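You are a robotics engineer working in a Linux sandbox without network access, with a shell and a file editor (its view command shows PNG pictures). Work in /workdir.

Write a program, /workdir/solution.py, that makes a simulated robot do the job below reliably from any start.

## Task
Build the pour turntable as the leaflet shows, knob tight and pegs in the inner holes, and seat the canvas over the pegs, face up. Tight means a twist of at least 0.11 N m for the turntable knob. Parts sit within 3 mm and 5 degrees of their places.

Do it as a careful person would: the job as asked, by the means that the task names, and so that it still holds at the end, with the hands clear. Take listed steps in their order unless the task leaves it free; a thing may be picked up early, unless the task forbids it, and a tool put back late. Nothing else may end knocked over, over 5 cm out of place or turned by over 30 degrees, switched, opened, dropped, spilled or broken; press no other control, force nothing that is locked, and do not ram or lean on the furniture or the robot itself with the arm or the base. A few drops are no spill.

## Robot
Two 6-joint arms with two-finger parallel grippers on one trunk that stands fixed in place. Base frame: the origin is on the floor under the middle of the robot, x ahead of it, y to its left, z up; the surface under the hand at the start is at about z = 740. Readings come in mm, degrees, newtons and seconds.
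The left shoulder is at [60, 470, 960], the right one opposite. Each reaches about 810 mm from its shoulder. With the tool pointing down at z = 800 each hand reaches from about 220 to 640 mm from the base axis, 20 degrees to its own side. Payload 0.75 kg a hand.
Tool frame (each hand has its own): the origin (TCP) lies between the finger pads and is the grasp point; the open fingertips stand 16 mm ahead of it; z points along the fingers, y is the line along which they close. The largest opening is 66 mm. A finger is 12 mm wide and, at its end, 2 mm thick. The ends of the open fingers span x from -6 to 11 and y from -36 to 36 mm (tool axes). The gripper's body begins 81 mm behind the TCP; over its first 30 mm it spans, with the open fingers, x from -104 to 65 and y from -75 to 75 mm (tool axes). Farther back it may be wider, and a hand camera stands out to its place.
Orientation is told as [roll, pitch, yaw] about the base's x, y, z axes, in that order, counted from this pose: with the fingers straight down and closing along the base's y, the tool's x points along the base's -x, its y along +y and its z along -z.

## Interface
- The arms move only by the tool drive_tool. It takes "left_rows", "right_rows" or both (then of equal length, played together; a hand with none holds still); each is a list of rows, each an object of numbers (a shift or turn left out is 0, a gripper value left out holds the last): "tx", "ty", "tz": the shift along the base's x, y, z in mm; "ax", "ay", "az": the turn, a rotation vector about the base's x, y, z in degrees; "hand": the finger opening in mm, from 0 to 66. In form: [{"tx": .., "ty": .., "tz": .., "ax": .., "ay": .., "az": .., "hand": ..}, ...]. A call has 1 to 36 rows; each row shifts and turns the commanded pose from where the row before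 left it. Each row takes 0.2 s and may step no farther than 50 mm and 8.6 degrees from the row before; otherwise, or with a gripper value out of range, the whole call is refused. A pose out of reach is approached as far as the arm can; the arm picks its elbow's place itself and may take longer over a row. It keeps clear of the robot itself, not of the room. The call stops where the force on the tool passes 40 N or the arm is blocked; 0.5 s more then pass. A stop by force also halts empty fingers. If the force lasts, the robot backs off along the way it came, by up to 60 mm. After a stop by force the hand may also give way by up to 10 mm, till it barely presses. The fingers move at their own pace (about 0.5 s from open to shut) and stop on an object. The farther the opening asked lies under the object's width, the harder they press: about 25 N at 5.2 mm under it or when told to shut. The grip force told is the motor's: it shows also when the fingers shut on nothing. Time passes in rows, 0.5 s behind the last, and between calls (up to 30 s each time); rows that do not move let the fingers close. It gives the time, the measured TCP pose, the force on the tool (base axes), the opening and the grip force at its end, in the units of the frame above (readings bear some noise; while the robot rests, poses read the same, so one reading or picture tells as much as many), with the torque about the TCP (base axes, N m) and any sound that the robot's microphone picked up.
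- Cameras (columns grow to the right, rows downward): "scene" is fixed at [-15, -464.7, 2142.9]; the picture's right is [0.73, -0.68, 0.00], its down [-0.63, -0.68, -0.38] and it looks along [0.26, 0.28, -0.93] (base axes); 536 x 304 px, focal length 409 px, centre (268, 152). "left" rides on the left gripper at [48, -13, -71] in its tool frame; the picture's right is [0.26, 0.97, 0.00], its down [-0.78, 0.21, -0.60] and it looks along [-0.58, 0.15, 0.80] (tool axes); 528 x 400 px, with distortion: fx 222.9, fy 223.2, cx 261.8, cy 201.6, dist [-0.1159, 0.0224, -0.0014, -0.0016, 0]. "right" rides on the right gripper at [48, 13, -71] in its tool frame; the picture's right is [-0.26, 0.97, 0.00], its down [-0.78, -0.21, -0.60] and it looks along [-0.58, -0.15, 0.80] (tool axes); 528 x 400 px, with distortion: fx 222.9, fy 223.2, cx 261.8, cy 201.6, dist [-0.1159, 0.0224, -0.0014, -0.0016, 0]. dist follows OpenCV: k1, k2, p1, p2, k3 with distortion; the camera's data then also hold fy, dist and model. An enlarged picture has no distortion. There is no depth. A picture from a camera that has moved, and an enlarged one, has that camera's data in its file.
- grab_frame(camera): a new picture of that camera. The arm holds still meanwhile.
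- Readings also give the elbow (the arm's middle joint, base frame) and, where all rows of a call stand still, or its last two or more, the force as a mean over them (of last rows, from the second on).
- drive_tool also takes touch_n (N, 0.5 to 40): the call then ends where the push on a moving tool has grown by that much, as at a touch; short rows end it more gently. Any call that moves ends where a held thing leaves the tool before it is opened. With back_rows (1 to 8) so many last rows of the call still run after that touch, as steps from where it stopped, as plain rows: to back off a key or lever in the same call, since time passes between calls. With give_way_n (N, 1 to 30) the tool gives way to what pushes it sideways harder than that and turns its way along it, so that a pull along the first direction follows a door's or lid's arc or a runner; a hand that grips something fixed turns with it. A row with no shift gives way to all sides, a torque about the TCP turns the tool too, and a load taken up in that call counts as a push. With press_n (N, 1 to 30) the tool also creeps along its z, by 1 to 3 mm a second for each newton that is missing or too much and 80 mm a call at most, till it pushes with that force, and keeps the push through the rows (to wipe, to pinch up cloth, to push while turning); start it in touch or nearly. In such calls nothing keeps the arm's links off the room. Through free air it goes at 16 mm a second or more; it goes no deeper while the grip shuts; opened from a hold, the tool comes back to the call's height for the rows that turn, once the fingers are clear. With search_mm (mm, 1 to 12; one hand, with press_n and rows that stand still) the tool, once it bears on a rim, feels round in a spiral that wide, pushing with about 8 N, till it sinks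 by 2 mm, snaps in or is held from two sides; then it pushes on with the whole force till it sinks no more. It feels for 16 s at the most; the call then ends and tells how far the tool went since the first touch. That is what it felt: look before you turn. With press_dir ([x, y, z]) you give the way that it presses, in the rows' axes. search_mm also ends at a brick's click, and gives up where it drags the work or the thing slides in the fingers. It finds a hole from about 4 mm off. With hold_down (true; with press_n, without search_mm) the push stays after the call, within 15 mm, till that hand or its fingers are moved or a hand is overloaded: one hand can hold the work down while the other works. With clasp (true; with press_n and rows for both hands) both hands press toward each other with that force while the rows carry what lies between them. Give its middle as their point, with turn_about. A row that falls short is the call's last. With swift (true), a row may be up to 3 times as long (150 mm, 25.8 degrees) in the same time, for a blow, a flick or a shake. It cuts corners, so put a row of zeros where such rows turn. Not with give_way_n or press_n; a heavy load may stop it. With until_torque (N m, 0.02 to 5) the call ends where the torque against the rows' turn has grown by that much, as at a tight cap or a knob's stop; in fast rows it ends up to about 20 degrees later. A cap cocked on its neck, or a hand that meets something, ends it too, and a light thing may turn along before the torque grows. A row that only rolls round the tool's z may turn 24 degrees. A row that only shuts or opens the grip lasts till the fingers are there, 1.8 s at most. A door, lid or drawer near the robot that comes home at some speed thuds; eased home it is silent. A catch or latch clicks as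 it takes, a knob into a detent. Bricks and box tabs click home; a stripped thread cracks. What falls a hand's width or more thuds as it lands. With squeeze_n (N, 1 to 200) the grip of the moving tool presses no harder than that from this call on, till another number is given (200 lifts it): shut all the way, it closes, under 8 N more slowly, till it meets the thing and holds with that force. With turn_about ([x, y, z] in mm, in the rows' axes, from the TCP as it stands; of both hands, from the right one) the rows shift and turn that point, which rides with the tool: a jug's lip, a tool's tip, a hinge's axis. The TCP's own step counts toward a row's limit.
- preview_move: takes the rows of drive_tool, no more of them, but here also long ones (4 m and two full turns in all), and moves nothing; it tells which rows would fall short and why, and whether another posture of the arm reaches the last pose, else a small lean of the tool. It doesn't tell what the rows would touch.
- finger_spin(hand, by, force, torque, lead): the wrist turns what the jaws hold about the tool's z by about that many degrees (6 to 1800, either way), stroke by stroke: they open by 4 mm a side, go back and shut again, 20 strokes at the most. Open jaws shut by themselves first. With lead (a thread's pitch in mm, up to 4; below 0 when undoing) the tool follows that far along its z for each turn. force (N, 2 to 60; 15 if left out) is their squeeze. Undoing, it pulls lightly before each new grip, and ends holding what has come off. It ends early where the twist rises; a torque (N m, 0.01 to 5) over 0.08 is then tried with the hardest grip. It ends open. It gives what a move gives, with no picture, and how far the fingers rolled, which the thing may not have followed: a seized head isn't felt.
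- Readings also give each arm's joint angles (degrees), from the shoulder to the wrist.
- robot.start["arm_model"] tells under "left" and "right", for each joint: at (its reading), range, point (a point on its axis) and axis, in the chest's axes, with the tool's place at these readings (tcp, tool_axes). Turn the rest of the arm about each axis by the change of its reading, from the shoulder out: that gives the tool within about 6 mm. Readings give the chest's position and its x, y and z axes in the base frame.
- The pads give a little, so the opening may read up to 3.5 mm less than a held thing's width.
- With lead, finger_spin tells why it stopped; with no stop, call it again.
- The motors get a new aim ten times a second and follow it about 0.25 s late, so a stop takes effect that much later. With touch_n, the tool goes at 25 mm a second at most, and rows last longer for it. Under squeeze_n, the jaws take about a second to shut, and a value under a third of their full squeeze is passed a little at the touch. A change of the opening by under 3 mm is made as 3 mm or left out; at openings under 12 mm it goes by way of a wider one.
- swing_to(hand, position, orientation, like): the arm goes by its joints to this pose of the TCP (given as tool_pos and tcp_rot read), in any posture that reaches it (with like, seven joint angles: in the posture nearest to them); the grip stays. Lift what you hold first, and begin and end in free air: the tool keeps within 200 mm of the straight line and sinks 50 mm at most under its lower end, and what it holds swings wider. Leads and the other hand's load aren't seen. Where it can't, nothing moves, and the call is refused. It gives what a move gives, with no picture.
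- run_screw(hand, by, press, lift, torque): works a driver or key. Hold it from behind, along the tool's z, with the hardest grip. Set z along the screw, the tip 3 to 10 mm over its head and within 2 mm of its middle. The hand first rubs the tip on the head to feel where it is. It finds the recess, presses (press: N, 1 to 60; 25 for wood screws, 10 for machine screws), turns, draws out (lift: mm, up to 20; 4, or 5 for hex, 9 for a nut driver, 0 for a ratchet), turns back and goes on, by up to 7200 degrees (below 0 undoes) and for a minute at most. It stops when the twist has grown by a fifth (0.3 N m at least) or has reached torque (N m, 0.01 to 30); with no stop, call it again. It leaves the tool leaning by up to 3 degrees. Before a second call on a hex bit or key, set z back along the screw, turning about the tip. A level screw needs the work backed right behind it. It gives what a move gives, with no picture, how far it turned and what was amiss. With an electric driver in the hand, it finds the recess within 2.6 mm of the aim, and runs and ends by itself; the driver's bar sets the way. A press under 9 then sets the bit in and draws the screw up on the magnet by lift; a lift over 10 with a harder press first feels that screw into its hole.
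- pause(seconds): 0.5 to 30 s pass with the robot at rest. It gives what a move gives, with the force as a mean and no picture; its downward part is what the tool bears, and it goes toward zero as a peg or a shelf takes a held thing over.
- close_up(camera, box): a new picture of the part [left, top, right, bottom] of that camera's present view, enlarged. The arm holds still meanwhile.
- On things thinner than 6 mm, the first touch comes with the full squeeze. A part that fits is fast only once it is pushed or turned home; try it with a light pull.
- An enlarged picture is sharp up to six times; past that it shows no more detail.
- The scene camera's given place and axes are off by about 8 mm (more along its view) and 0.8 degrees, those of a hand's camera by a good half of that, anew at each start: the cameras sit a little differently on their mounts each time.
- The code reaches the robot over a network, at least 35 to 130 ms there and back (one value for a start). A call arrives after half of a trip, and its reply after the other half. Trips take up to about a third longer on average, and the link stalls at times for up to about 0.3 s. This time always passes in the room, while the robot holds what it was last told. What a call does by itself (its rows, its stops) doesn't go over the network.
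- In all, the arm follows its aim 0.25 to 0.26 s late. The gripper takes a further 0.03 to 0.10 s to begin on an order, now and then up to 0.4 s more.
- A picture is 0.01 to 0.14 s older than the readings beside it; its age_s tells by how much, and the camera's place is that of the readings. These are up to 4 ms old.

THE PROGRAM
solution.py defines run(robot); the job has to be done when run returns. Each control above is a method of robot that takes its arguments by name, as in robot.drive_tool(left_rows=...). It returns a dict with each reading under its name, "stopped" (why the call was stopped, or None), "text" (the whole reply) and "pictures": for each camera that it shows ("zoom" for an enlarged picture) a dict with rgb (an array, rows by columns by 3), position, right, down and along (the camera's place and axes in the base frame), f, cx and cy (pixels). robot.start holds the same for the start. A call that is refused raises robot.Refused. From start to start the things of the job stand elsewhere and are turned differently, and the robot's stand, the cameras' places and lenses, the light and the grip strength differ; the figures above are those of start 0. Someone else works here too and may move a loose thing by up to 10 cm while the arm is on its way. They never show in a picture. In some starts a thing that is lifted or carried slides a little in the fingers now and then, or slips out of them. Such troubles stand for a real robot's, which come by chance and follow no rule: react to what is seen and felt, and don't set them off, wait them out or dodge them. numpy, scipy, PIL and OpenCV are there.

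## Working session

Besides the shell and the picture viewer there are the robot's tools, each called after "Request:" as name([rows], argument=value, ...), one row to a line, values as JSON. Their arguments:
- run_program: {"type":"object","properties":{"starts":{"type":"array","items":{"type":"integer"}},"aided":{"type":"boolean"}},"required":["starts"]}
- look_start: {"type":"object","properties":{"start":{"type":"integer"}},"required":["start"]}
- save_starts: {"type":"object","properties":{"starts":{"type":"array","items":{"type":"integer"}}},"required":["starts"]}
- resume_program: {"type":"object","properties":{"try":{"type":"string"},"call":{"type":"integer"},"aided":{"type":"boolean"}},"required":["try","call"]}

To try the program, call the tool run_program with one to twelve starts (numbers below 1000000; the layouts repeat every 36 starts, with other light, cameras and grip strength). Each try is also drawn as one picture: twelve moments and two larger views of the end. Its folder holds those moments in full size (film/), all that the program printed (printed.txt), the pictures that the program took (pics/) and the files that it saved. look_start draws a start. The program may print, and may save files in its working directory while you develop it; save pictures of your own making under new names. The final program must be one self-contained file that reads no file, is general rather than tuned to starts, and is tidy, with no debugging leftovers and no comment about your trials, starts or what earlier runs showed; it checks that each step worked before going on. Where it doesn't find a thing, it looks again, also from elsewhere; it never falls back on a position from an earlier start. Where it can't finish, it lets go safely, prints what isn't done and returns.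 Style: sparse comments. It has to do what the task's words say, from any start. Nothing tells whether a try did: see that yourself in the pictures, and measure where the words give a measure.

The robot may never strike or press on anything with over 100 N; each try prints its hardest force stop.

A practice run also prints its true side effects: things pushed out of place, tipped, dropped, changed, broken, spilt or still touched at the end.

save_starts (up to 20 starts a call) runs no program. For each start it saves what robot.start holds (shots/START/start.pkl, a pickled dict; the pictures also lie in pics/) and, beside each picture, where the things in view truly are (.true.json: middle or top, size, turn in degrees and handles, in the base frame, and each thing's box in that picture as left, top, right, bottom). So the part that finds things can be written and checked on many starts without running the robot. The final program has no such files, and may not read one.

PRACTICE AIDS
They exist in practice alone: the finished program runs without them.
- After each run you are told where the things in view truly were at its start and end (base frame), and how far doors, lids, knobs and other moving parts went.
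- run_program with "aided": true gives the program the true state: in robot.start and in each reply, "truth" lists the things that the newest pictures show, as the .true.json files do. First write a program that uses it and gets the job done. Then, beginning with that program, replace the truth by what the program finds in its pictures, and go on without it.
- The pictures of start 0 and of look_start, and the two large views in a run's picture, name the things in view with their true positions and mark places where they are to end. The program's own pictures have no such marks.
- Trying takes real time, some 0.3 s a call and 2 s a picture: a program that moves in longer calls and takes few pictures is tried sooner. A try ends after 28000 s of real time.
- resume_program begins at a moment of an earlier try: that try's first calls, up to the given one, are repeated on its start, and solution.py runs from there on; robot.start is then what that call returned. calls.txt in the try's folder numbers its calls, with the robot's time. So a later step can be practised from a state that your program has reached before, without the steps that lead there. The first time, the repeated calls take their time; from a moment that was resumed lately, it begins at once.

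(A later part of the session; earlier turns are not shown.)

```bash
cd /workdir && cat src/g_worker.py
```

```text
# ---------------------------------------------------------------- looking and moving about

Sight = collections.namedtuple('Sight', 'pose share q seen info')
LOOSE = ('hub', 'blue arm', 'silver arm', 'collar', 'knob', 'bearing', 'peg')


def facing(yaw, lean=0.0, cant=0.0):
    """A tool's axes: yaw about the upright, cant about the level line ahead, lean about the line of closing."""
    return turn((0, 0, yaw)) @ turn((cant, 0, 0)) @ turn((0, lean, 0)) @ DOWN


def is_lying(T):
    return tilt_of(T) > 60 * DEG


def top_toward(T):
    return np.arctan2(T[1, 2], T[0, 2])


def laid(thing, xy, yaw):
    """The pose of a thing on its side, its middle at xy and its top toward yaw."""
    _, radius, height = thing.shape.high
    return shift(*xy, TABLE + radius) @ spin(z=yaw) @ spin(y=np.pi / 2) @ spin(z=np.pi / 2) @ shift(z=-height / 2)


class Worker:
    def __init__(self, robot):
        self.robot = robot
        self.arms = self.left, self.right = Arm(robot, 'left'), Arm(robot, 'right')
        self.scene = SceneCamera(robot.start['pictures']['scene'])
        self.world = World([self.left, self.right, self.scene])
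        self.part = {kind: Thing(kind) for kind in SHAPES if kind != 'peg'}
        self.pegs = [Thing('peg') for _ in range(4)]
        self.world.things = list(self.part.values()) + self.pegs
        self.part['platform'].rest(shift(z=TABLE))
        self.margin = {arm: 55.0 for arm in self.arms}
        self.table_top, self.duds = None, []

    def room(self, arm, T, bodies, far, width=None, load=None):
        """The least distance from the hand and its load to the table and the bodies."""
        points, room = arm.cloud(width, load)
        P = apply(T, points)
        return min(clearances(bodies, P, room, far).min(), (P[:, 2] - room).min() - TABLE)

    def route(self, arm, q, width):
        """The postures by which the arm gets to q through free air, over whatever is in the way."""
        start, margin, bodies = arm.want, self.margin[arm], self.world.bodies()
        room = lambda q: self.room(arm, arm.tool(q), bodies, margin, width, arm.load)
        ends = [(arm.tool(end)[:3, 3], room(end) - 4) for end in (start, q)]

        def raised(q, z):
            T = arm.tool(q)
            return q if T[2, 3] > z - 10 else arm.joints(arm.within_reach(shift(z=z - T[2, 3]) @ T))

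        def lack(stops, limit=np.inf):
            if not all(stop is start or stop is q or abs(stop[4]) > 8 * DEG and arm.can_take(stop) for stop in stops):
                return np.inf
            worst = 0.0
            for a, b in zip(stops, stops[1:]):
                for t in np.linspace(0, 1, int(np.abs(b - a) @ (500, 500, 300, 200, 200, 130) / 30) + 2)[1:]:
                    posture = a + (b - a) * t
                    p = arm.tool(posture)[:3, 3]
                    worst = max(worst, min(margin, *(c + 0.15 * norm(p - e) for e, c in ends)) - room(posture))
                    if worst > limit:
                        return worst
            return worst

        def way_out(end):
            T = arm.tool(end)
            aside = [T @ shift(z=-d) for d in (45, 90)] + [shift(*45 * turn((0, 0, a))[:, 0]) @ T for a in np.arange(8) * np.pi / 4]
            return min([end, *map(arm.joints, aside)], key=lambda out: lack([end, out, raised(out, 910)]))

        best = (np.inf, None)
        for direct in (True, False):
            if best[0] > 4:
                first, last = (start, q) if direct else (way_out(start), way_out(q))
                for z in (0, 830, 870, 910, 960, 1030, 1100):
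                    if best[0] > 0:
                        stops = [start, first, raised(first, z), raised(last, z), last, q]
                        best = min(best, (lack(stops, best[0]), stops), key=lambda way: way[0])
        if best[0] > margin - 6:
            raise Trouble(f'the {arm.name} hand has no clear way')
        return [b for a, b in zip(best[1], best[1][1:]) if b is not a]

    def go(self, arm, T=None, q=None, width=None):
        other = self.arms[arm is self.left]
        if q is None:
            q = arm.joints(T)
        if q is not arm.park and not other.stays:
            self.go_park(other)
        wide = max(arm.width, width or 0)
        if not arm.glide(self.route(arm, q, wide), hand=width):
            self.check_grip(arm)
            raise Trouble(f'the {arm.name} hand was stopped: {arm.stopped}')
        if arm.adrift and self.room(arm, arm.tool(q), self.world.bodies(), 13, wide, arm.load) > 12:
            with contextlib.suppress(self.robot.Refused):
                arm.swing(q)

    def go_park(self, arm):
        if norm(arm.want - arm.park) > 0.01:
            self.go(arm, q=arm.park)

    def check_grip(self, arm):
        if arm.held and (arm.width < arm.grip - 4 or 'left the tool' in str(arm.stopped)):
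            thing, arm.held = arm.held, None
            thing.rest(self.resting(thing, thing.pose))
            raise Trouble(f'the {thing.kind} slipped out of the fingers')

    def hider(self, arm, q, thing):
        """A test of which points, in the camera's frame, lie behind the fingers or other things."""
        C, tool = arm.camera(q), arm.tool(q)
        others = [(tool, finger_shape(round(arm.width)), 1.5)]
        for other in self.world.things:
            if other.known and other is not thing:
                T = tool @ other.local if other.holder is arm else other.pose
                way, to = unit(thing.pose[:3, 3] - C[:3, 3]), T[:3, 3] - C[:3, 3]
                if norm(np.cross(way, to)) < other.shape.radius + thing.shape.radius + 30:
                    others.append((T, other.shape, 0.7))
        others = [(inv(T) @ C, shape, grow) for T, shape, grow in others]
        return lambda P: np.any([shape.hides(M[:3, 3], apply(M, P), grow) for M, shape, grow in others], axis=0)

    def see(self, arm, thing, sigma, guesses=None, focus=None, enough=0.64):
        """Take a picture and fit the thing in it, near its supposed pose or one of the guesses."""
        guesses = guesses or [(thing.pose, sigma)]
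        T, held = guesses[0][0], thing.holder is arm

        def cov_at(T, sigma):
            cov = turned_cov(T[:3, :3], sigma)
            if held:
                return turned_cov(thing.local[:3, :3], sigma)
            if thing.mark and thing.mark.views:
                cov += turned_cov(T[:3, :3], np.sqrt(np.diag(thing.mark.cov)[3:].max()) * np.array([0, 0, 0, 1, 1, 0]))
            return cov + self.world.doubt(arm, arm.q, T)

        points = np.vstack([apply(T, thing.shape.P if focus is None else focus) for T, _ in guesses])
        picture, q = arm.snap(points, 2.5 * np.sqrt(np.diag(cov_at(*guesses[0]))[3:].max()) + 3)
        if picture is None:
            return None
        C, hidden, best = arm.camera() if held else arm.camera(q), self.hider(arm, q, thing), None
        for T, sigma in guesses:
            fit = locate(picture, thing.shape, inv(C) @ T, cov_at(T, sigma), hidden)
            if fit:
                on_edge = is_lying(T) and thing.kind != 'peg' and not held and not (thing.checked and is_lying(thing.pose))
                fit.share += -0.1 if on_edge else 0.09 * (thing.kind == 'knob')  # the knob's fluted rim never fits closely
                fit.share -= max(60 - fit.count, 0) / 100 * (thing.mark is not None and not thing.checked and len(guesses) > 1)
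                if 'arm' in thing.kind and thing.mark and not (thing.checked and not on_edge):
                    fit.share -= 0.5 * (abs(unit(inv(fit.pose)[:3, 3])[2]) < 0.2)  # edge-on, it would fit any straight line
                if best is None or fit.share > best.share + 0.02:
                    best = fit
            if best and best.share > 0.8:
                break
        if best is None or best.share < enough:
            return None
        if not held and is_lying(C @ best.pose) and thing.kind in ('peg', 'knob'):  # its two ends look much alike
            ends = (best.pose, best.pose @ shift(z=thing.shape.high[2] + 0.4) @ spin(x=np.pi))
            fits = [locate(picture, thing.shape, T, np.diag(spread(1.5, 1.5, 1.5, 1.5) ** 2), hidden) for T in ends]
            if all(fits) and fits[1].share > fits[0].share:
                best = fits[1]
        ray = np.r_[0, 0, 0, inv(best.pose)[:3, 3]] * (0.002 + 0.2 / thing.shape.radius)
        noise = np.diag(spread(0.2, 0.2, 0.3, 0.3) ** 2) + np.outer(ray, ray)
        info = np.linalg.solve(np.eye(6) + best.info @ noise, best.info)
        return Sight(C @ best.pose, best.share, q, best.pose, info)

    def learn(self, arm, thing, sight, anew=False):
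        """Add a view of a thing on the table to all others."""
        doubt = np.diag(self.world.doubt(arm, sight.q, thing.pose) + thing.mark.cov)[3:].max()
        off = gap(thing.pose, sight.pose)
        if self.is_perched(thing, sight.pose):
            thing.rest(sight.pose, spread(20, 60, 60, 20))
        elif anew or norm(off[:3]) > 5 * DEG or norm(off[3:]) > 3 + 3 * np.sqrt(doubt) or thing.kind == 'peg':
            thing.rest(self.resting(thing, sight.pose))
        self.world.add_view(thing.mark, arm, sight.q, sight.seen, sight.info)
        self.world.adjust()
        thing.checked = True

    @staticmethod
    def resting(thing, T):
        """The pose made level and set down on what bears it."""
        if is_lying(T):
            return laid(thing, apply(T, (0, 0, thing.shape.high[2] / 2))[:2], top_toward(T))
        heights = {'peg': (0, 5), 'canvas': (CANVAS_REST,)}.get(thing.kind, (0,))
        return shift(*T[:2, 3], TABLE + min(heights, key=lambda z: abs(T[2, 3] - TABLE - z))) @ spin(z=yaw_of(T))

    def is_perched(self, thing, T):
        """Whether a thing at pose T lies or leans on something other than the table."""
        return thing.kind in LOOSE and apply(T - self.resting(thing, T), (0, 0, thing.shape.high[2] / 2))[2] > 7

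    def see_fingers(self, arm, enough):
        """Fit the fingers' edges, which tells where the camera sits on the hand."""
        shape = finger_edges(arm.width)
        picture, q = arm.snap(apply(arm.pose, shape.P), 12)
        T = arm.pose
        J = World.slopes(arm, arm.q, T)[:, -6:]
        fit = locate(picture, shape, inv(arm.camera()) @ T, J @ np.diag(arm.sigma[-6:] ** 2) @ J.T,
                     lambda P: np.zeros(len(P), bool))
        if fit and fit.share > enough:
            noise = np.diag(spread(1, 1, 0.2, 0.4) ** 2)
            self.world.finger_views.append((arm, fit.pose, np.linalg.solve(np.eye(6) + fit.info @ noise, fit.info)))
            self.world.adjust()

    def shows(self, arm, q, thing, focus=None):
        """The share of a thing's edges that the camera would see from a posture."""
        into = inv(arm.camera(q)) @ thing.pose
        P = apply(into, thing.shape.seen_from(inv(into)[:3, 3])[0][::4] if focus is None else focus)
        return np.mean(~self.hider(arm, q, thing)(P) & (np.abs(P[:, :2]) < P[:, 2:] * (1.1, 0.85)).all(1))

    def viewpoints(self, arm, thing, distance, focus=None, slant=32):
        """Postures, with their costs, from which the camera sees the thing well."""
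        bodies, found = self.world.bodies(), []
        for yaw, lean, off in itertools.product(range(0, 360, 30), (-30, -15, 0, 18), (28, 44, 60)):
            R, sight = facing(yaw * DEG, lean * DEG), np.array([-np.sin(off * DEG), 0.1 * arm.side, np.cos(off * DEG)])
            T = pose(R, thing.middle - R @ (distance * unit(sight) + arm.mount[:3, 3]))
            q = arm.joints(T)
            cost = arm.strain(q) + ((np.arccos(-(R @ unit(sight))[2]) / DEG - slant) / 16) ** 2
            if cost < 6 and self.room(arm, T, bodies, self.margin[arm] + 1, load=arm.load) >= self.margin[arm]:
                found.append((cost + 8 * (1 - self.shows(arm, q, thing, focus)), q))
        return found

    def go_view(self, arm, thing, distance, near=None, unlike=(), **aim):
        """Go to a viewpoint near a posture and away from those that are given. False if there is none."""
        near = arm.want if near is None else near
        if not arm.held and arm.width < OPEN - 3:
            arm.fingers(OPEN)
        for distance in (distance, distance * 1.3, distance * 1.7):
            views = [(cost + 0.8 * norm(q - near) + sum(6 * np.exp(-2 * norm(q - old)) for old in unlike), q)
                     for cost, q in self.viewpoints(arm, thing, distance, **aim)]
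            if views:
                self.go(arm, q=min(views, key=lambda view: view[0])[1])
                return True
        return False

    def calibrate(self, arm, visits):
        """Look at things from several sides, and at the fingers, until the arm's errors are known."""
        good, tried = 0, []
        for thing, distance in visits * 2:
            if good >= len(visits):
                break
            views = self.viewpoints(arm, thing, distance)
            if not views:
                continue
            apart = lambda q: min([norm((q - old) * (1, 1, 1, 2, 2, 1)) for old in tried] + [2.0])
            q = min(views, key=lambda view: view[0] - 2.5 * apart(view[1]))[1]
            self.go(arm, q=q, width=OPEN)
            tried.append(q)
            sight = self.see(arm, thing, spread(0.3, 3 if thing.kind == 'canvas' else 0.1, 2, 0.5))
            if sight:
                self.learn(arm, thing, sight)
                good += 1
            if sum(view[0] is arm for view in self.world.finger_views) < 2:
                arm.fingers((56, 44)[len(tried) % 2])
                self.see_fingers(arm, 0.95 - 0.05 * len(tried))
            if not sight:
                thing.forget()
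                self.search([thing])
        if good < 3 or not any(view[0] is arm for view in self.world.finger_views):
            raise Trouble(f'the {arm.name} hand camera could not be calibrated')
        self.margin[arm] = 20.0

    def scene_pictures(self):
        data = self.robot.start['pictures']['scene']
        full = np.array(data['rgb'].shape[1::-1], float)
        C = apply(inv(self.scene.camera()), [(x, y, TABLE) for x in range(170, 801, 20) for y in range(-700, 581, 20)])
        uv = C[:, :2] / C[:, 2:] * data['f'] + (data['cx'], data['cy'])
        uv = uv[((uv > 0) & (uv < full)).all(1)]
        size = full * min(data['f'] / C[:, 2].mean() / 0.62, 1)
        low, high = uv.min(0), uv.max(0)
        for corner in itertools.product(*map(np.linspace, low, high - size, np.ceil((high - low) / size / 0.97).astype(int))):
            corner = np.clip(corner, 0, full - size)
            if ((uv > corner) & (uv < corner + size)).all(1).any():
                yield Picture(self.robot.close_up(camera='scene', box=np.r_[corner, corner + size].tolist())['pictures']['zoom'])

    def read_map(self, eye, q, pictures):
        """Place the loose things, and any that are missing, where the pictures show them."""
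        camera = eye.camera(q)
        table = TableMap(pictures, camera)
        if eye is self.scene:
            self.table_top = table.seen

        def enter(thing, T):
            still_there = thing.mark is not None and norm(thing.middle[:2] - T[:2, 3]) < 9
            if not thing.known or eye is self.scene and not (still_there and thing.checked):
                thing.rest(T)
                thing.mark.eye = table.eye
                ray = unit(inv(T @ shift(z=LOOKS.get(thing.kind, (0,))[-1] / 2))[:3, :3] @ (T[:3, 3] - camera[:3, 3]))
                info = np.zeros((6, 6))
                info[3:, 3:] = (np.eye(3) - np.outer(ray, ray)) / (2.0 if thing.kind in LOOSE + ('base',) else 5.0) ** 2
                self.world.add_view(thing.mark, eye, q, inv(camera) @ T, info)

        leaflet = self.part['leaflet']
        if leaflet.known:
            table.blank(leaflet.shape, leaflet.pose, 8, False)
        if self.part['hub'].holder is self.part['base']:
            table.masks['blue'] += table.masks['orange']
        for kind in LOOKS:
            if kind == 'hub':
                if not leaflet.known and (T := table.leaflet()) is not None:
                    enter(leaflet, T)
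                    table.blank(leaflet.shape, leaflet.pose, 8, False)
                for thing in self.world.things:
                    if thing.holder is not None and thing.known:
                        table.blank(thing.shape, thing.pose, 6)
            if kind == 'collar':
                table.blank_clutter()
            if kind != 'peg':
                thing = self.part[kind]
                if thing.holder is None and (T := table.take(kind)) is not None:
                    enter(thing, T)
        pegs = [peg for peg in self.pegs if peg.holder is None]
        spots = [T for T in (table.take('peg') for _ in range(len(pegs) + len(self.duds))) if T is not None]
        spots = [T for T in spots if all(norm(T[:2, 3] - dud) > 12 for dud in self.duds)][:len(pegs)]
        distance = lambda peg, T: norm(peg.middle[:2] - T[:2, 3]) if peg.known else 25 if eye is not self.scene else 500
        while spots:
            peg, k = min(itertools.product(pegs, range(len(spots))), key=lambda pair: distance(pair[0], spots[pair[1]]))
            enter(peg, spots.pop(k))
            pegs.remove(peg)
        self.world.adjust()
        self.place_battens()
        for thing in self.world.things:
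            if thing.kind in LOOSE and thing.handled and not thing.known and self.part['base'].known:
                self.find_fallen(thing, TableMap(pictures, camera))

    def find_fallen(self, thing, table):
        """Look on the turntable for a thing that has been in the hands; each lead is followed once."""
        base = self.part['base']
        others = [(LOOKS.get(other.kind, LOOKS[thing.kind])[0], other.shape, other.pose) for other in self.world.standing()]
        spindle = ('white', Shape(base.shape.solids[2:]), base.pose)
        T = table.find_on_top(thing.kind, others + [spindle], base.middle)
        if T is not None and all(norm(T[:2, 3] - lead) > 10 for lead in thing.leads):
            thing.leads.append(T[:2, 3])
            thing.rest(T)
            thing.mark.eye = table.eye

    def place_battens(self):
        canvas = self.part['canvas']
        if canvas.mark and not self.part['battens'].checked:
            self.part['battens'].rest(shift(*canvas.pose[:2, 3], TABLE))

    def survey(self):
        for arm in self.arms:
            self.go_park(arm)
        self.read_map(self.scene, None, list(self.scene_pictures()))

    def search(self, missing, by_hand=False):
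        """Look for things with the scene camera, then with the hands from several places."""
        if not by_hand:
            self.survey()
        for arm, waist, out in ((self.right, 60, 0), (self.left, -55, 0), (self.right, 5, 0), (self.left, -10, 0),
                                (self.right, 35, 20), (self.left, -35, 20)):
            if all(thing.known for thing in missing):
                return
            if not arm.held:
                self.go(arm, q=np.array([waist, 10 + out, 80 - out, 0, 105, 0]) * DEG, width=OPEN)
                picture, q = arm.snap(np.array([(u, v, TABLE) for u in range(150, 800, 50) for v in range(-700, 600, 50)]), 0)
                self.read_map(arm, q, [picture])
        for thing in missing:
            if not thing.known:
                raise Trouble(f'the {thing.kind} is nowhere to be seen')

    def guesses(self, thing, wide):
        """Poses that a thing on the table may have, with their spreads."""
        T, xy, bar = thing.pose, thing.middle[:2], 'arm' in thing.kind
        yaw = 3 if bar or is_lying(T) or thing.kind in ('hub', 'canvas') else 0.1
        if self.is_perched(thing, T):
            return [(T, spread(2, yaw, wide, 2))]
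        found = [(T, spread(0.5, yaw, wide, 0.6))]
        if thing.checked and wide < 5:
            return found
        if thing.kind == 'hub':
            return [(T @ spin(z=a * DEG), spread(0.5, 12, wide, 0.6)) for a in (0, 30, 60)]
        if thing.kind == 'peg':
            found = [(shift(*xy, TABLE + 2.5), spread(1, 0.1, wide, 2.5))]
        elif is_lying(T):
            found.append((shift(*xy, TABLE) @ spin(z=yaw_of(T)), found[0][1]))
        if thing.kind in LOOSE:
            yaws = yaw_of(T) / DEG + np.array([90, 270]) if bar else np.arange(0, 360, 30)
            found += [(laid(thing, xy, a * DEG), spread(1, 3 if bar else 12, wide + 2, 0.6)) for a in yaws]
        return found

    def perches(self, thing):
        """Poses that a thing may have if it has come down on top of something, with their spreads."""
        eye, middle, found = thing.mark.eye, thing.middle, []
        lifted = lambda p, rise: p + (eye - p) * rise / (eye[2] - p[2])
        if 'arm' in thing.kind:
            ends = apply(thing.pose, [(-125, 0, 6), (125, 0, 6)])
            for rises in itertools.product((0, 25, 50, 75, 100, 130), repeat=2):
                a, b = map(lifted, ends, rises)
                x, y, z = unit(b - a)
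                T = shift(*(a + b) / 2) @ spin(z=np.arctan2(y, x)) @ spin(y=-np.arcsin(z))
                found += [(T @ spin(x=roll * DEG) @ shift(z=-6), spread(5, 3, 8, 6)) for roll in (0, 90, -90)]
        else:
            slack = spread(10 if thing.kind == 'hub' else 2, 0, 0, 4)
            found = [(shift(*lifted(middle, rise) - middle) @ T, sigma + slack)
                     for T, sigma in self.guesses(thing, 6) for rise in (22, 36, 50, 64, 80)]
        bodies = self.world.bodies([thing, self.part['platform']])
        gaps = [clearances(bodies, P, np.zeros(len(P)), 20).min() for P in (apply(T, thing.shape.cloud) for T, _ in found)]
        return [guess for guess, gap_ in zip(found, gaps) if abs(gap_) < 9]

    def inspect(self, thing):
        """Make sure where a thing on the table is, and its near neighbours; look for it if it is not there."""
        tried = []
        for attempt in range(6):
            if not thing.known:
                self.search([thing], by_hand=attempt > 3)
            distance = {'base': 210, 'canvas': 260, 'hub': 190}.get(thing.kind, 200 if 'arm' in thing.kind else 160)
            arms = sorted(self.arms, key=lambda arm: norm(thing.middle - arm.shoulder) + 60 * arm.side)
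            arm = next((arm for arm in arms if not arm.held and self.go_view(arm, thing, distance, unlike=tried)), None)
            if arm:
                tried.append(arm.want)
                sight = self.see(arm, thing, None, self.guesses(thing, 6))
                if sight is None and thing.handled and thing.kind in LOOSE and (perches := self.perches(thing)):
                    sight = self.see(arm, thing, None, perches, enough=0.7)
                if sight:
                    self.learn(arm, thing, sight, anew=thing.checked)
                    for other in self.world.standing([thing]):
                        if (other.kind in LOOSE and other.mark and not other.checked
                                and other.shape.solids and norm(apply(other.pose, other.shape.cloud) - thing.middle).min() < 75):
                            if sight := self.see(arm, other, None, self.guesses(other, 4)):
                                self.learn(arm, other, sight)
                    return
            if thing.checked or attempt % 2:
                if thing.kind == 'peg' and not thing.checked and attempt > 1:
                    self.duds.append(thing.middle[:2])
                thing.forget()
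        raise Trouble(f'the {thing.kind} could not be made out')
```

```bash
cd /workdir && cat src/j_canvas.py && cat dev/hooks.py
```

```text
# ---------------------------------------------------------------- the canvas

# The pegs' shoulders over the arms' undersides; the canvas's height on its way; how far the fingers reach under it.
PEG_TOP, CARRY, BITE = 36.0, 140.0, 32.0
PINS = np.array([(s, t, 0) for s, t in SIGNS]) * INNER_HOLE / np.sqrt(2)
EdgeHold = collections.namedtuple('EdgeHold', 'cost side roll pitch home goal')


def edge_grip(side, roll, pitch=0, under=None):
    """The tool's pose, from the canvas, at the middle of an edge: shut, or open with a finger so far under the edge."""
    edge = spin(z=side * DEG) @ shift(x=-101.5, z=8.5 if under is None else -under)
    lower_finger = shift(x=0 if under is None else -OPEN / 2)
    return edge @ pose(facing(0, (pitch - 90) * DEG)) @ lower_finger @ spin(z=roll * DEG) @ shift(x=-PAD, z=BITE - 16)


def carried(T):
    return shift(*T[:2, 3], TABLE + CARRY) @ spin(z=yaw_of(T))


def misfit(T, goal):
    """How far the canvas is from its seat: in height at the worst peg, and sideways."""
    off = apply(inv(goal) @ T, PINS)
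    return np.abs(off[:, 2]).max(), norm(off.mean(0)[:2])


class Job(Builder):
    """The left hand carries the canvas by an edge while the right hand's camera watches from above."""

    edge = None

    def canvas_plan(self):
        """The best EdgeHold for carrying the canvas level from where it is onto the pegs."""
        canvas, arm, best = self.part['canvas'], self.left, EdgeHold(25, *[None] * 5)
        bodies = self.world.bodies([canvas])
        for side, roll, pitch in itertools.product(range(0, 360, 90), (-90, 90), (14, 20)):
            tool, grip = canvas.pose @ edge_grip(side, roll, pitch, 4), edge_grip(side, roll)
            cost = self.effort(arm, tool, bodies, OPEN, 70, 0) + (pitch - 14) / 4
            for quarter in range(4) if cost < best.cost else ():
                goal = self.part['blue arm'].pose @ shift(z=PEG_TOP) @ spin(z=(45 + 90 * quarter) * DEG)
                way = between(carried(canvas.pose) @ grip, carried(goal) @ grip, 9)
                joints = np.array([arm.joints(T) for T in [tool] + way])
                total = (cost + max(map(arm.strain, joints)) + self.effort(arm, goal @ grip, bodies, OPEN, 3, 30)
                         + self.effort(arm, goal @ edge_grip(side, roll, 14, 12), bodies, OPEN, 60, 0))
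                if (total < best.cost and np.abs(np.diff(joints, axis=0)).max() < 50 * DEG
                        and min(self.room(arm, T, bodies, 20, 17, (canvas.shape, inv(grip))) for T in way) > 10):
                    best = EdgeHold(total, side, roll, pitch, canvas.pose, goal)
        return None if best.goal is None else best

    def line_up(self):
        """Turn the cross until the canvas can be brought onto it."""
        for _ in range(4):
            edge, angle = self.best_turn(self.canvas_plan, (0, 10, -10, 20, -20, 30, -30, 40, -40))
            if edge is None:
                break
            if not angle:
                return edge
            self.turn_table(angle)
        raise Trouble('there is no way to carry the canvas to the pegs')

    def lift_canvas(self):
        canvas, arm, edge = self.part['canvas'], self.left, self.edge
        opened, grip = edge_grip(edge.side, edge.roll, edge.pitch, 4), edge_grip(edge.side, edge.roll)
        for back in (110, 60):
            self.go(arm, canvas.pose @ opened @ shift(z=-back), width=OPEN)
            sight = self.see(arm, canvas, spread(1, 1, 2, 2))
            if sight is None or norm(gap(canvas.pose, sight.pose)[3:]) > 15:
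                canvas.checked = False
                raise Trouble('the canvas is no longer where it was')
            if canvas.mark:
                self.learn(arm, canvas, sight)
        T = sight.pose @ opened
        if arm.creep(T, PINCH, T[:3, 2], pace=4) > 5 or not 9 < arm.fingers(0) < 20:
            self.release(arm, OPEN, 70)
            canvas.checked = False
            raise Trouble('the fingers did not get hold of the canvas')
        canvas.fix(arm, inv(grip))
        arm.held, arm.grip = canvas, 12
        self.carry(sight.pose, 5)

    def carry(self, T, pace=8):
        """Take the canvas to the height for carrying, above pose T."""
        arm = self.left
        moved = arm.straight(carried(T) @ inv(arm.held.local), pace)
        self.check_grip(arm)
        if not moved:
            raise Trouble(f'the left hand was stopped: {arm.stopped}')

    def watch_canvas(self):
        canvas = self.part['canvas']
        for slack in (1, 3):
            if sight := self.see(self.right, canvas, spread(2, 2, 3, 4) * slack):
                canvas.local = inv(canvas.holder.pose) @ sight.pose
                return sight.pose
        raise Trouble('the canvas cannot be made out')

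    def measure_seat(self):
        """The canvas's place on the pegs, as the right hand's camera has it."""
        sights = [self.see(self.right, self.part[kind], spread(1, 3, 1.5, 0.6)) for kind in ('blue arm', 'silver arm')]
        if not all(sights):
            self.part['base'].checked = False
            raise Trouble('the turntable is no longer as it was')
        yaw = yaw_of(self.edge.goal)
        yaw += np.mean([wrap(yaw_of(sight.pose) - yaw - np.pi / 4, np.pi / 2) for sight in sights])
        return shift(*np.mean([apply(sight.pose, (0, 0, PEG_TOP)) for sight in sights], axis=0)) @ spin(z=yaw)

    def lower_canvas(self, goal):
        canvas, arm = self.part['canvas'], self.left
        for offset in ((0, 0), (1.5, 1.5), (-1.5, -1.5), (1.5, -1.5), (-1.5, 1.5)):
            self.carry(goal)
            for height in (22, 13, -2):
                self.watch_canvas()
                arm.creep(shift(*offset, height) @ goal @ inv(canvas.local), canvas.local[:3, 3], guided=9 * (height < 0), pace=2)
                self.check_grip(arm)
            if max(misfit(self.watch_canvas(), goal)) < 3.5:
                for _ in range(3):
                    if misfit(canvas.pose, goal)[1] > 0.9:
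                        arm.settle(shift(*(goal - canvas.pose)[:2, 3]) @ arm.pose, canvas.local[:3, 3])
                        self.watch_canvas()
                return
        raise Trouble('the canvas does not go down over the pegs')

    def seat_canvas(self):
        canvas, bar, arm = self.part['canvas'], self.part['blue arm'], self.left
        if not self.is_on(canvas):
            self.place_base()
            self.inspect(canvas)
            self.edge = self.line_up()
        self.go_view(self.right, bar, 290, slant=10)
        self.right.stays = True
        for within in (1.9, 2.2, 2.7):
            self.lift_canvas()
            self.carry(self.edge.home)
            goal = self.measure_seat()
            self.lower_canvas(goal)
            canvas.fix(bar, inv(bar.pose) @ canvas.pose)
            arm.held = None
            arm.fingers(OPEN)
            arm.straight(canvas.pose @ edge_grip(self.edge.side, self.edge.roll, 14, 12), 5)
            arm.straight(arm.tool(arm.want) @ shift(z=-60))
            height, aside = misfit(self.watch_canvas(), goal)
            if height < 3 and aside < within:
                return
        raise Trouble('the canvas does not lie flat and centred on the pegs')

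    def lay_canvas_back(self):
        canvas, arm, edge = self.part['canvas'], self.left, self.edge
        self.carry(canvas.pose)
        self.carry(edge.home)
        arm.straight(edge.home @ edge_grip(edge.side, edge.roll, edge.pitch, 4), 3)
        canvas.rest(edge.home)
        self.release(arm, OPEN, 70)

    def empty_hands(self):
        """Put down whatever a step that went wrong has left in the hands."""
        for arm in self.arms:
            thing = arm.held
            if thing is self.part['canvas']:
                self.lay_canvas_back()
            elif thing:
                bodies, spots = self.world.bodies(), self.free_spots(thing, [arm])
                costs = [cost + self.effort(arm, T @ inv(thing.local), bodies, arm.opening, 30, 45) for cost, T in spots]
                fits = min(costs, default=np.inf) < np.inf
                self.set_down(arm, spots[np.argmin(costs)][1] if fits else arm.source @ thing.local)
        self.right.stays = False

    def attempt(self, step, tries):
        """Repeat a step until it has worked."""
        for left in reversed(range(tries)):
            try:
                self.empty_hands()
                return step()
            except (Trouble, self.robot.Refused, np.linalg.LinAlgError) as trouble:
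                if not left:
                    raise
                print(f'Trying again: {trouble}.')
                self.left.adrift = self.right.adrift = True

    def steps(self):
        return ([('looking the table over', self.prepare, 3), ('placing the base', self.place_base, 6),
                 ('laying the knob ready', self.lay_ready, 2)]
                + [(f'fitting the {kind}', functools.partial(self.stack, kind), 6) for kind in STACK if kind != 'knob']
                + [('tightening the knob', self.tighten, 6), ('setting the pegs', self.set_pegs, 12),
                   ('seating the canvas', self.seat_canvas, 6)])

    def let_go(self, arm):
        """Lower what the hand holds until something bears it, and open the fingers."""
        if arm.held:
            arm.creep(shift(z=TABLE - arm.pose[2, 3]) @ arm.pose, PINCH, pace=4)
            self.release(arm, OPEN, 50)

    def finish(self):
        """Let go of everything and take the hands out of the way."""
        actions = [functools.partial(action, arm) for action in (self.let_go, self.go_park) for arm in self.arms]
        for action in [self.empty_hands] * 2 + actions:
                action()


def run(robot):
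    job = Job(robot)
    steps = job.steps()
    try:
        while steps:
            job.attempt(*steps[0][1:])
            steps.pop(0)
        print('The turntable is built and the canvas is seated.')
    except Exception as trouble:
        print(f'Stopped: {trouble}. Not done: {", ".join(name for name, _, _ in steps)}.')
    job.finish()


# ================================================================ dev hooks
import pickle as _pk, time as _time, traceback as _tb, os as _os
np.set_printoptions(precision=1, suppress=True, linewidth=200)
_NM = {'base': 'turntable base', 'bearing': 'thrust bearing', 'hub': 'turntable hub', 'blue arm': 'blue turntable arm', 'silver arm': 'silver turntable arm',
       'collar': 'brass collar', 'peg': 'canvas peg', 'canvas': 'class canvas', 'knob': 'turntable knob'}
_H = {'base': 50, 'bearing': 6, 'hub': 16.5, 'blue arm': 6, 'silver arm': 6, 'collar': 6, 'peg': 22, 'canvas': 8.5, 'knob': 7}
_S = dict(n=0, truth=[], f=None, depth=0, pic=None, k=0, clock=0, fits=[], t0=_time.time(), job=None, last=None)
def _log(*a):
    _S['f'].write(f"{_S['n']:4d} " + ' ' * _S['depth'] + ' '.join(str(x) for x in a) + '\n'); _S['f'].flush()
def _err(kind, T):
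    c = [t for t in _S['truth'] if t['name'] == _NM.get(kind)]
    if not c: return ''
    m = apply(T, (0, 0, _H[kind])); t = min(c, key=lambda t: norm(m - t['centre']))
    per = 180 if 'arm' in kind else 90 if kind in ('hub', 'canvas') else 0
    return f"err {m - t['centre']}" + (f" yaw {wrap(yaw_of(T) / DEG - t['yaw'], per):.1f}" if per else '') + f" tilt {tilt_of(T) / DEG:.1f}/{t['tilt']}"
class _Robot:
    def __init__(s, r): s._r = r; s.start = r.start; s.Refused = r.Refused; _S['truth'] = r.start.get('truth', [])
    def __getattr__(s, name):
        f = getattr(s._r, name)
        def call(**k):
            t0 = _time.time()
            try: r = f(**k); _S['in'] = _S.get('in', 0) + _time.time() - t0
            except s._r.Refused as e: _log('REFUSED', name, e); raise
            _S['n'] += 1; _S['clock'] = r.get('clock', _S['clock']); _S['last'] = r
            if r.get('truth'): _S['truth'] = r['truth']
            if r.get('stopped'): _log('STOPPED', r['stopped'])
            extra = [l for l in r['text'].split('\n') if any(w in l.lower() for w in ('sound', 'heard', 'thud', 'click', 'short', 'left the', 'slip'))]
            if extra or name == 'finger_spin': _log('TEXT', extra if name != 'finger_spin' else [l for l in r['text'].split('\n') if not l.startswith(('left_', 'right_', 'chest', 'truth'))][:6])
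            return r
        return call
def _wrap(cls, name, after=None, before=None):
    f = getattr(cls, name)
    def g(s, *a, **k):
        if before: _log(name, before(s, *a, **k)); _S['depth'] += 1
        try: r = f(s, *a, **k)
        except Trouble as e:
            if not getattr(e, 'seen', 0): _log('TROUBLE', e); e.seen = 1
            raise
        finally: _S['depth'] -= bool(before)
        if after:
            t = after(s, r, *a, **k)
            if t: _log(name, t)
        return r
    setattr(cls, name, g)
_locate = locate
def locate(picture, shape, expected, cov, hidden):
    fit = _locate(picture, shape, expected, cov, hidden); _S['fits'].append((picture, shape, expected, cov, hidden, fit)); return fit
def _overlay(kind):
    fits, _S['fits'] = _S['fits'], []
    if not fits: return 'no picture'
    picture, shape, expected, cov, hidden, fit = max(fits, key=lambda f: f[5].share if f[5] else -1)
    im = cv2.resize(picture.rgb[..., ::-1], None, fx=1.5, fy=1.5, interpolation=cv2.INTER_CUBIC); keep = None
    for T, col in ((expected, (0, 0, 255)),) + (((fit.pose, (0, 255, 0)),) if fit else ()):
        P = apply(T, shape.seen_from(inv(T)[:3, 3])[0]); hid = hidden(P); uv = (picture.project(P[~hid]) + .5) * 1.5 - .5
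        for u, v in uv[::1 if col[1] else 3]: cv2.circle(im, (int(np.clip(u, -99, 9999) * 16), int(np.clip(v, -99, 9999) * 16)), 12, col, -1, cv2.LINE_AA, 4)
    _os.makedirs('ov', exist_ok=True); nm = f"ov/{_S['n']:04d}_{kind.replace(' ', '')}"
    cv2.imwrite(nm + '.jpg', im)
    T = fit.pose if fit else expected; P = shape.edges_from(inv(T)[:3, 3])[0]
    _pk.dump(dict(rgb=picture.rgb, f=picture.f, centre=picture.centre, expected=expected, cov=cov, pose=fit and fit.pose, share=fit and fit.share, kind=kind,
                  hiders=getattr(hidden, 'others', None)), open(nm + '.pkl', 'wb'))
    return f"share {fit.share:.2f} n {fit.count} d {norm(fit.pose[:3, 3]):.0f} off {norm(gap(expected, fit.pose)[3:]):.1f}" if fit else 'no fit'
_hider = Worker.hider
def _hider2(s, arm, q, thing):
    h = _hider(s, arm, q, thing); o = h.__closure__[0].cell_contents
    names = {id(v): k for k, v in SHAPES.items()}
    h.others = [(M, names.get(id(sh), round(arm.width)), g) for M, sh, g in o]; return h
Worker.hider = _hider2
_wrap(Worker, 'see', lambda s, r, arm, thing, *a, **k: f"{arm.name[0]} {thing.kind} {_overlay(thing.kind)} " + (_err(thing.kind, r.pose) if r else 'FAILED') +
      (f" moved {gap(thing.local, inv(arm.pose) @ r.pose) * (57.3, 57.3, 57.3, 1, 1, 1)}" if r and thing.holder is arm else ''))
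_wrap(Worker, 'see_fingers', lambda s, r, arm, e: f"{_overlay('fingers')} cam {arm.errors[12:] * (57.3, 57.3, 57.3, 1, 1, 1)}")
_wrap(Worker, 'learn', lambda s, r, arm, thing, *a, **k: f"{thing.kind} {thing.pose[:3, 3]} {_err(thing.kind, thing.pose)}")
_wrap(Worker, 'calibrate', lambda s, r, arm, *a: f"{arm.name} dq {arm.errors[:6] / DEG} sag {(arm.errors[6:12] / DEG).round(2).tolist()}", lambda s, arm, *a: arm.name)
_wrap(Worker, 'read_map', lambda s, r, *a: ' '.join(f"{t.kind[:4]}{t.middle[:2].round().astype(int).tolist() if t.known else '?'}" for t in s.world.things if t.kind not in ('platform', 'battens') and t.holder is None))
_wrap(Worker, 'inspect', None, lambda s, t: t.kind)
_lean = lambda T: np.degrees(np.arccos(-T[2, 2]))
_wrap(Handler, 'plan', lambda s, r, thing, *a, **k: f"{thing.kind} " + (f"{r.arm.name} cost {r.cost:.1f} lean {_lean(r.tool):.0f} open {r.opening} q {(r.arm.joints(r.tool) / DEG).round()} -> {r.goal[:3, 3].round()} q {(r.arm.joints(r.goal @ inv(thing.pose) @ r.tool) / DEG).round()}" if r else 'none'))
_wrap(Handler, 'take', lambda s, r, thing, hold: f"width {hold.arm.width}")
_wrap(Handler, 'push', None, lambda s, t, h: f'{t.kind} {h.cost:.1f} {h.goal[:3, 3]}')
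_wrap(Handler, 'move_aside', None, lambda s, t, *a: t.kind)
_note = Arm.note
def _note2(s, reply):
    aim = getattr(s, 'aim', None); r = _note(s, reply)
    if aim is not None: _S.setdefault('joints', []).append((_S['n'], s.side, inverse(s.shoulder, aim), s.q, s.want, s.force, _S['clock'], s.held and s.held.kind))
    return r
Arm.note = _note2
_creep = Arm.creep
def _creep2(s, T, point, way=-UP, **k):
    t = []; play = s.play
    def play2(*a, **kk):
        r = play(*a, **kk); e = s.miss(T, point); ah = e[3:] @ way
        t.append((ah, norm(e[3:] - ah * way), -s.force @ way, norm(s.force - (s.force @ way) * way), norm(e[:3]) / DEG)); return r
    s.play = play2
    try: r = _creep(s, T, point, way, **k)
    finally: del s.play
    if t:
        t = np.array(t); g = k.get('guided', 0); i = max(np.searchsorted(-t[:, 0], -g) - 1, 0); f = lambda v: ' '.join(f'{x:.1f}' for x in v)
        _log(f"creep -> {r:.1f} n {len(t)} entry: lat {f(t[max(i - 2, 0):i + 1, 1])} ang {t[i, 4]:.1f} F0 {np.median(t[:i + 1, 2]):.1f} after: maxlat {t[i:, 1].max():.1f} maxFxy {t[i:, 3].max():.1f} maxF {t[i:-2, 2].max(initial=0):.1f} end F {f(t[-3:, 2])}")
        _S.setdefault('creeps', []).append((_S['n'], t))
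    return r
Arm.creep = _creep2
_rub = Arm.rub
def _rub2(s, point, *a, **k):
    t = []; play = s.play; p0 = apply(s.pose, point)
    def play2(*a, **kk):
        r = play(*a, **kk); d = apply(s.pose, point) - p0; t.append(f'({d[0]:.1f},{d[1]:.1f},{d[2]:.1f}|{s.force[2]:.0f})'); return r
    s.play = play2
    try: r = _rub(s, point, *a, **k)
    finally: del s.play
    _log('rub', r, ' '.join(t)); return r
Arm.rub = _rub2
_wrap(Job, 'attempt', None, lambda s, step, *a, **k: f"{getattr(step, '__name__', None) or step.args} t={_S['clock']:.0f} real={_time.time() - _S['t0']:.0f}")
_wrap(Job, 'set_peg', None, lambda s, peg: _save(s) or '')
_wrap(Job, 'measure_seat', lambda s, r: f"{r[:3, 3]} {yaw_of(r) / DEG:.1f} {tr('blue arm', 'peg')}")
_misfit = misfit
def misfit(T, goal):
    r = _misfit(T, goal); _log('seated', np.array(r), gap(goal, T) * (57.3, 57.3, 57.3, 1, 1, 1), tr('canvas', 'base')); return r
_wrap(Arm, 'swing', lambda s, r, q: s.name)
_wrap(Job, 'base_spot', lambda s, r: norm(s.station - s.part['base'].pose[:2, 3]) > 15 and f"{s.part['base'].pose[:2, 3]} -> {r[0]} {[t.kind for t in r[1]]}")
_wrap(Job, 'twist', lambda s, r, arm: f"{r} q6 {arm.q[5] / DEG:.0f} Tz {arm.torque[2]} F {arm.force} {tr('knob', 'base')}")
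_wrap(Job, 'turn_table', None, lambda s, a: a / DEG)
_init = Job.__init__
_pk_Hold = Hold
def _init2(s, robot): _init(s, robot); _S['job'] = s
Job.__init__ = _init2
import io as _io, base64 as _b64, zlib as _zl
def _save(job):
    class P(_pk.Pickler):
        def persistent_id(s, o):
            if o is job.robot: return 'robot'
            if isinstance(o, type) and globals().get(o.__name__) is o: return 'g:' + o.__name__
            if isinstance(o, Shape): return 's:' + next(k for k, v in SHAPES.items() if v is o)
    slim = lambda p: dict(p, rgb=np.zeros(p['rgb'].shape, np.uint8))
    for arm in job.arms: arm.lens = slim(arm.lens)
    f = _io.BytesIO(); P(f).dump((job, {k: slim(p) for k, p in job.robot.start['pictures'].items()}, _S['n']))
    open(f"state_{_S['n']:04d}.bin", 'wb').write(_zl.compress(f.getvalue()))
def _load(robot, data):
    class U(_pk.Unpickler):
        def persistent_load(s, i): return robot if i == 'robot' else globals()[i[2:]] if i[0] == 'g' else SHAPES[i[2:]]
    job, pictures, _S['n'] = U(_io.BytesIO(_zl.decompress(data))).load()
    robot.start = dict(robot.start, pictures=pictures); _S['job'] = job
    for a in job.arms: a.__dict__.setdefault('adrift', True); a.__dict__.setdefault('source', None)
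    for t in job.world.things: t.__dict__.setdefault('doubtful', False); t.__dict__.setdefault('handled', True); t.__dict__.setdefault('leads', []); t.mark and t.mark.__dict__.setdefault('eye', t.mark.pose[:3, 3] + 2000 * UP); t.__dict__.setdefault('bad_holds', []); t.__dict__.setdefault('grip', GRIPS.get(t.kind))
    return job
def resumed(robot):
    start = robot.start
    off = lambda job: sum(norm(forward(a.shoulder, a.q)[0][:3, 3] - start[a.name + '_tool_pos']) for a in job.arms)
    job = _load(robot, _b64.b64decode(min(_STATES, key=lambda s: off(_load(robot, _b64.b64decode(s))))))
    _log('resumed', off(job)); return job
_attempt = Job.attempt
def _attempt2(s, *a, **k):
    _save(s)
    try: return _attempt(s, *a, **k)
    except Trouble: raise
    except Exception as e: _log('CRASH', repr(e), [(f.name, f.lineno) for f in _tb.extract_tb(e.__traceback__) if f.name != 'g']); raise
Job.attempt = _attempt2
def shot(arm, name, P=None, margin=25):
    pic, _ = arm.snap(apply(arm.pose, [(0, 0, 10), (10, 20, 16), (-10, -20, 16)]) if P is None else P, margin)
    if pic: cv2.imwrite(f"x_{_S['n']:04d}_{name}.jpg", pic.rgb[..., ::-1])
def tr(*names): return [(t['centre'], t['yaw'], t['tilt']) for name in names for t in _S['truth'] if t['name'] == _NM[name]]
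_run = run
def run(robot):
    _S.update(n=0, depth=0, t0=_time.time(), f=open('log.txt', 'w'))
    try: globals().get('experiment', _run)(_Robot(robot))
    except Exception as e: _log('CRASH', repr(e), [(f.name, f.lineno) for f in _tb.extract_tb(e.__traceback__) if f.name != 'g']); print(repr(e)[:200])
    if _S['job']: _save(_S['job'])
    _pk.dump(_S.pop('joints', 0), open('joints.pkl', 'wb')); _pk.dump(_S.pop('creeps', 0), open('creeps.pkl', 'wb'))
    _log('END', f"t={_S['clock']:.0f} real={_time.time() - _S['t0']:.0f} in calls {_S['in']:.0f}")
```

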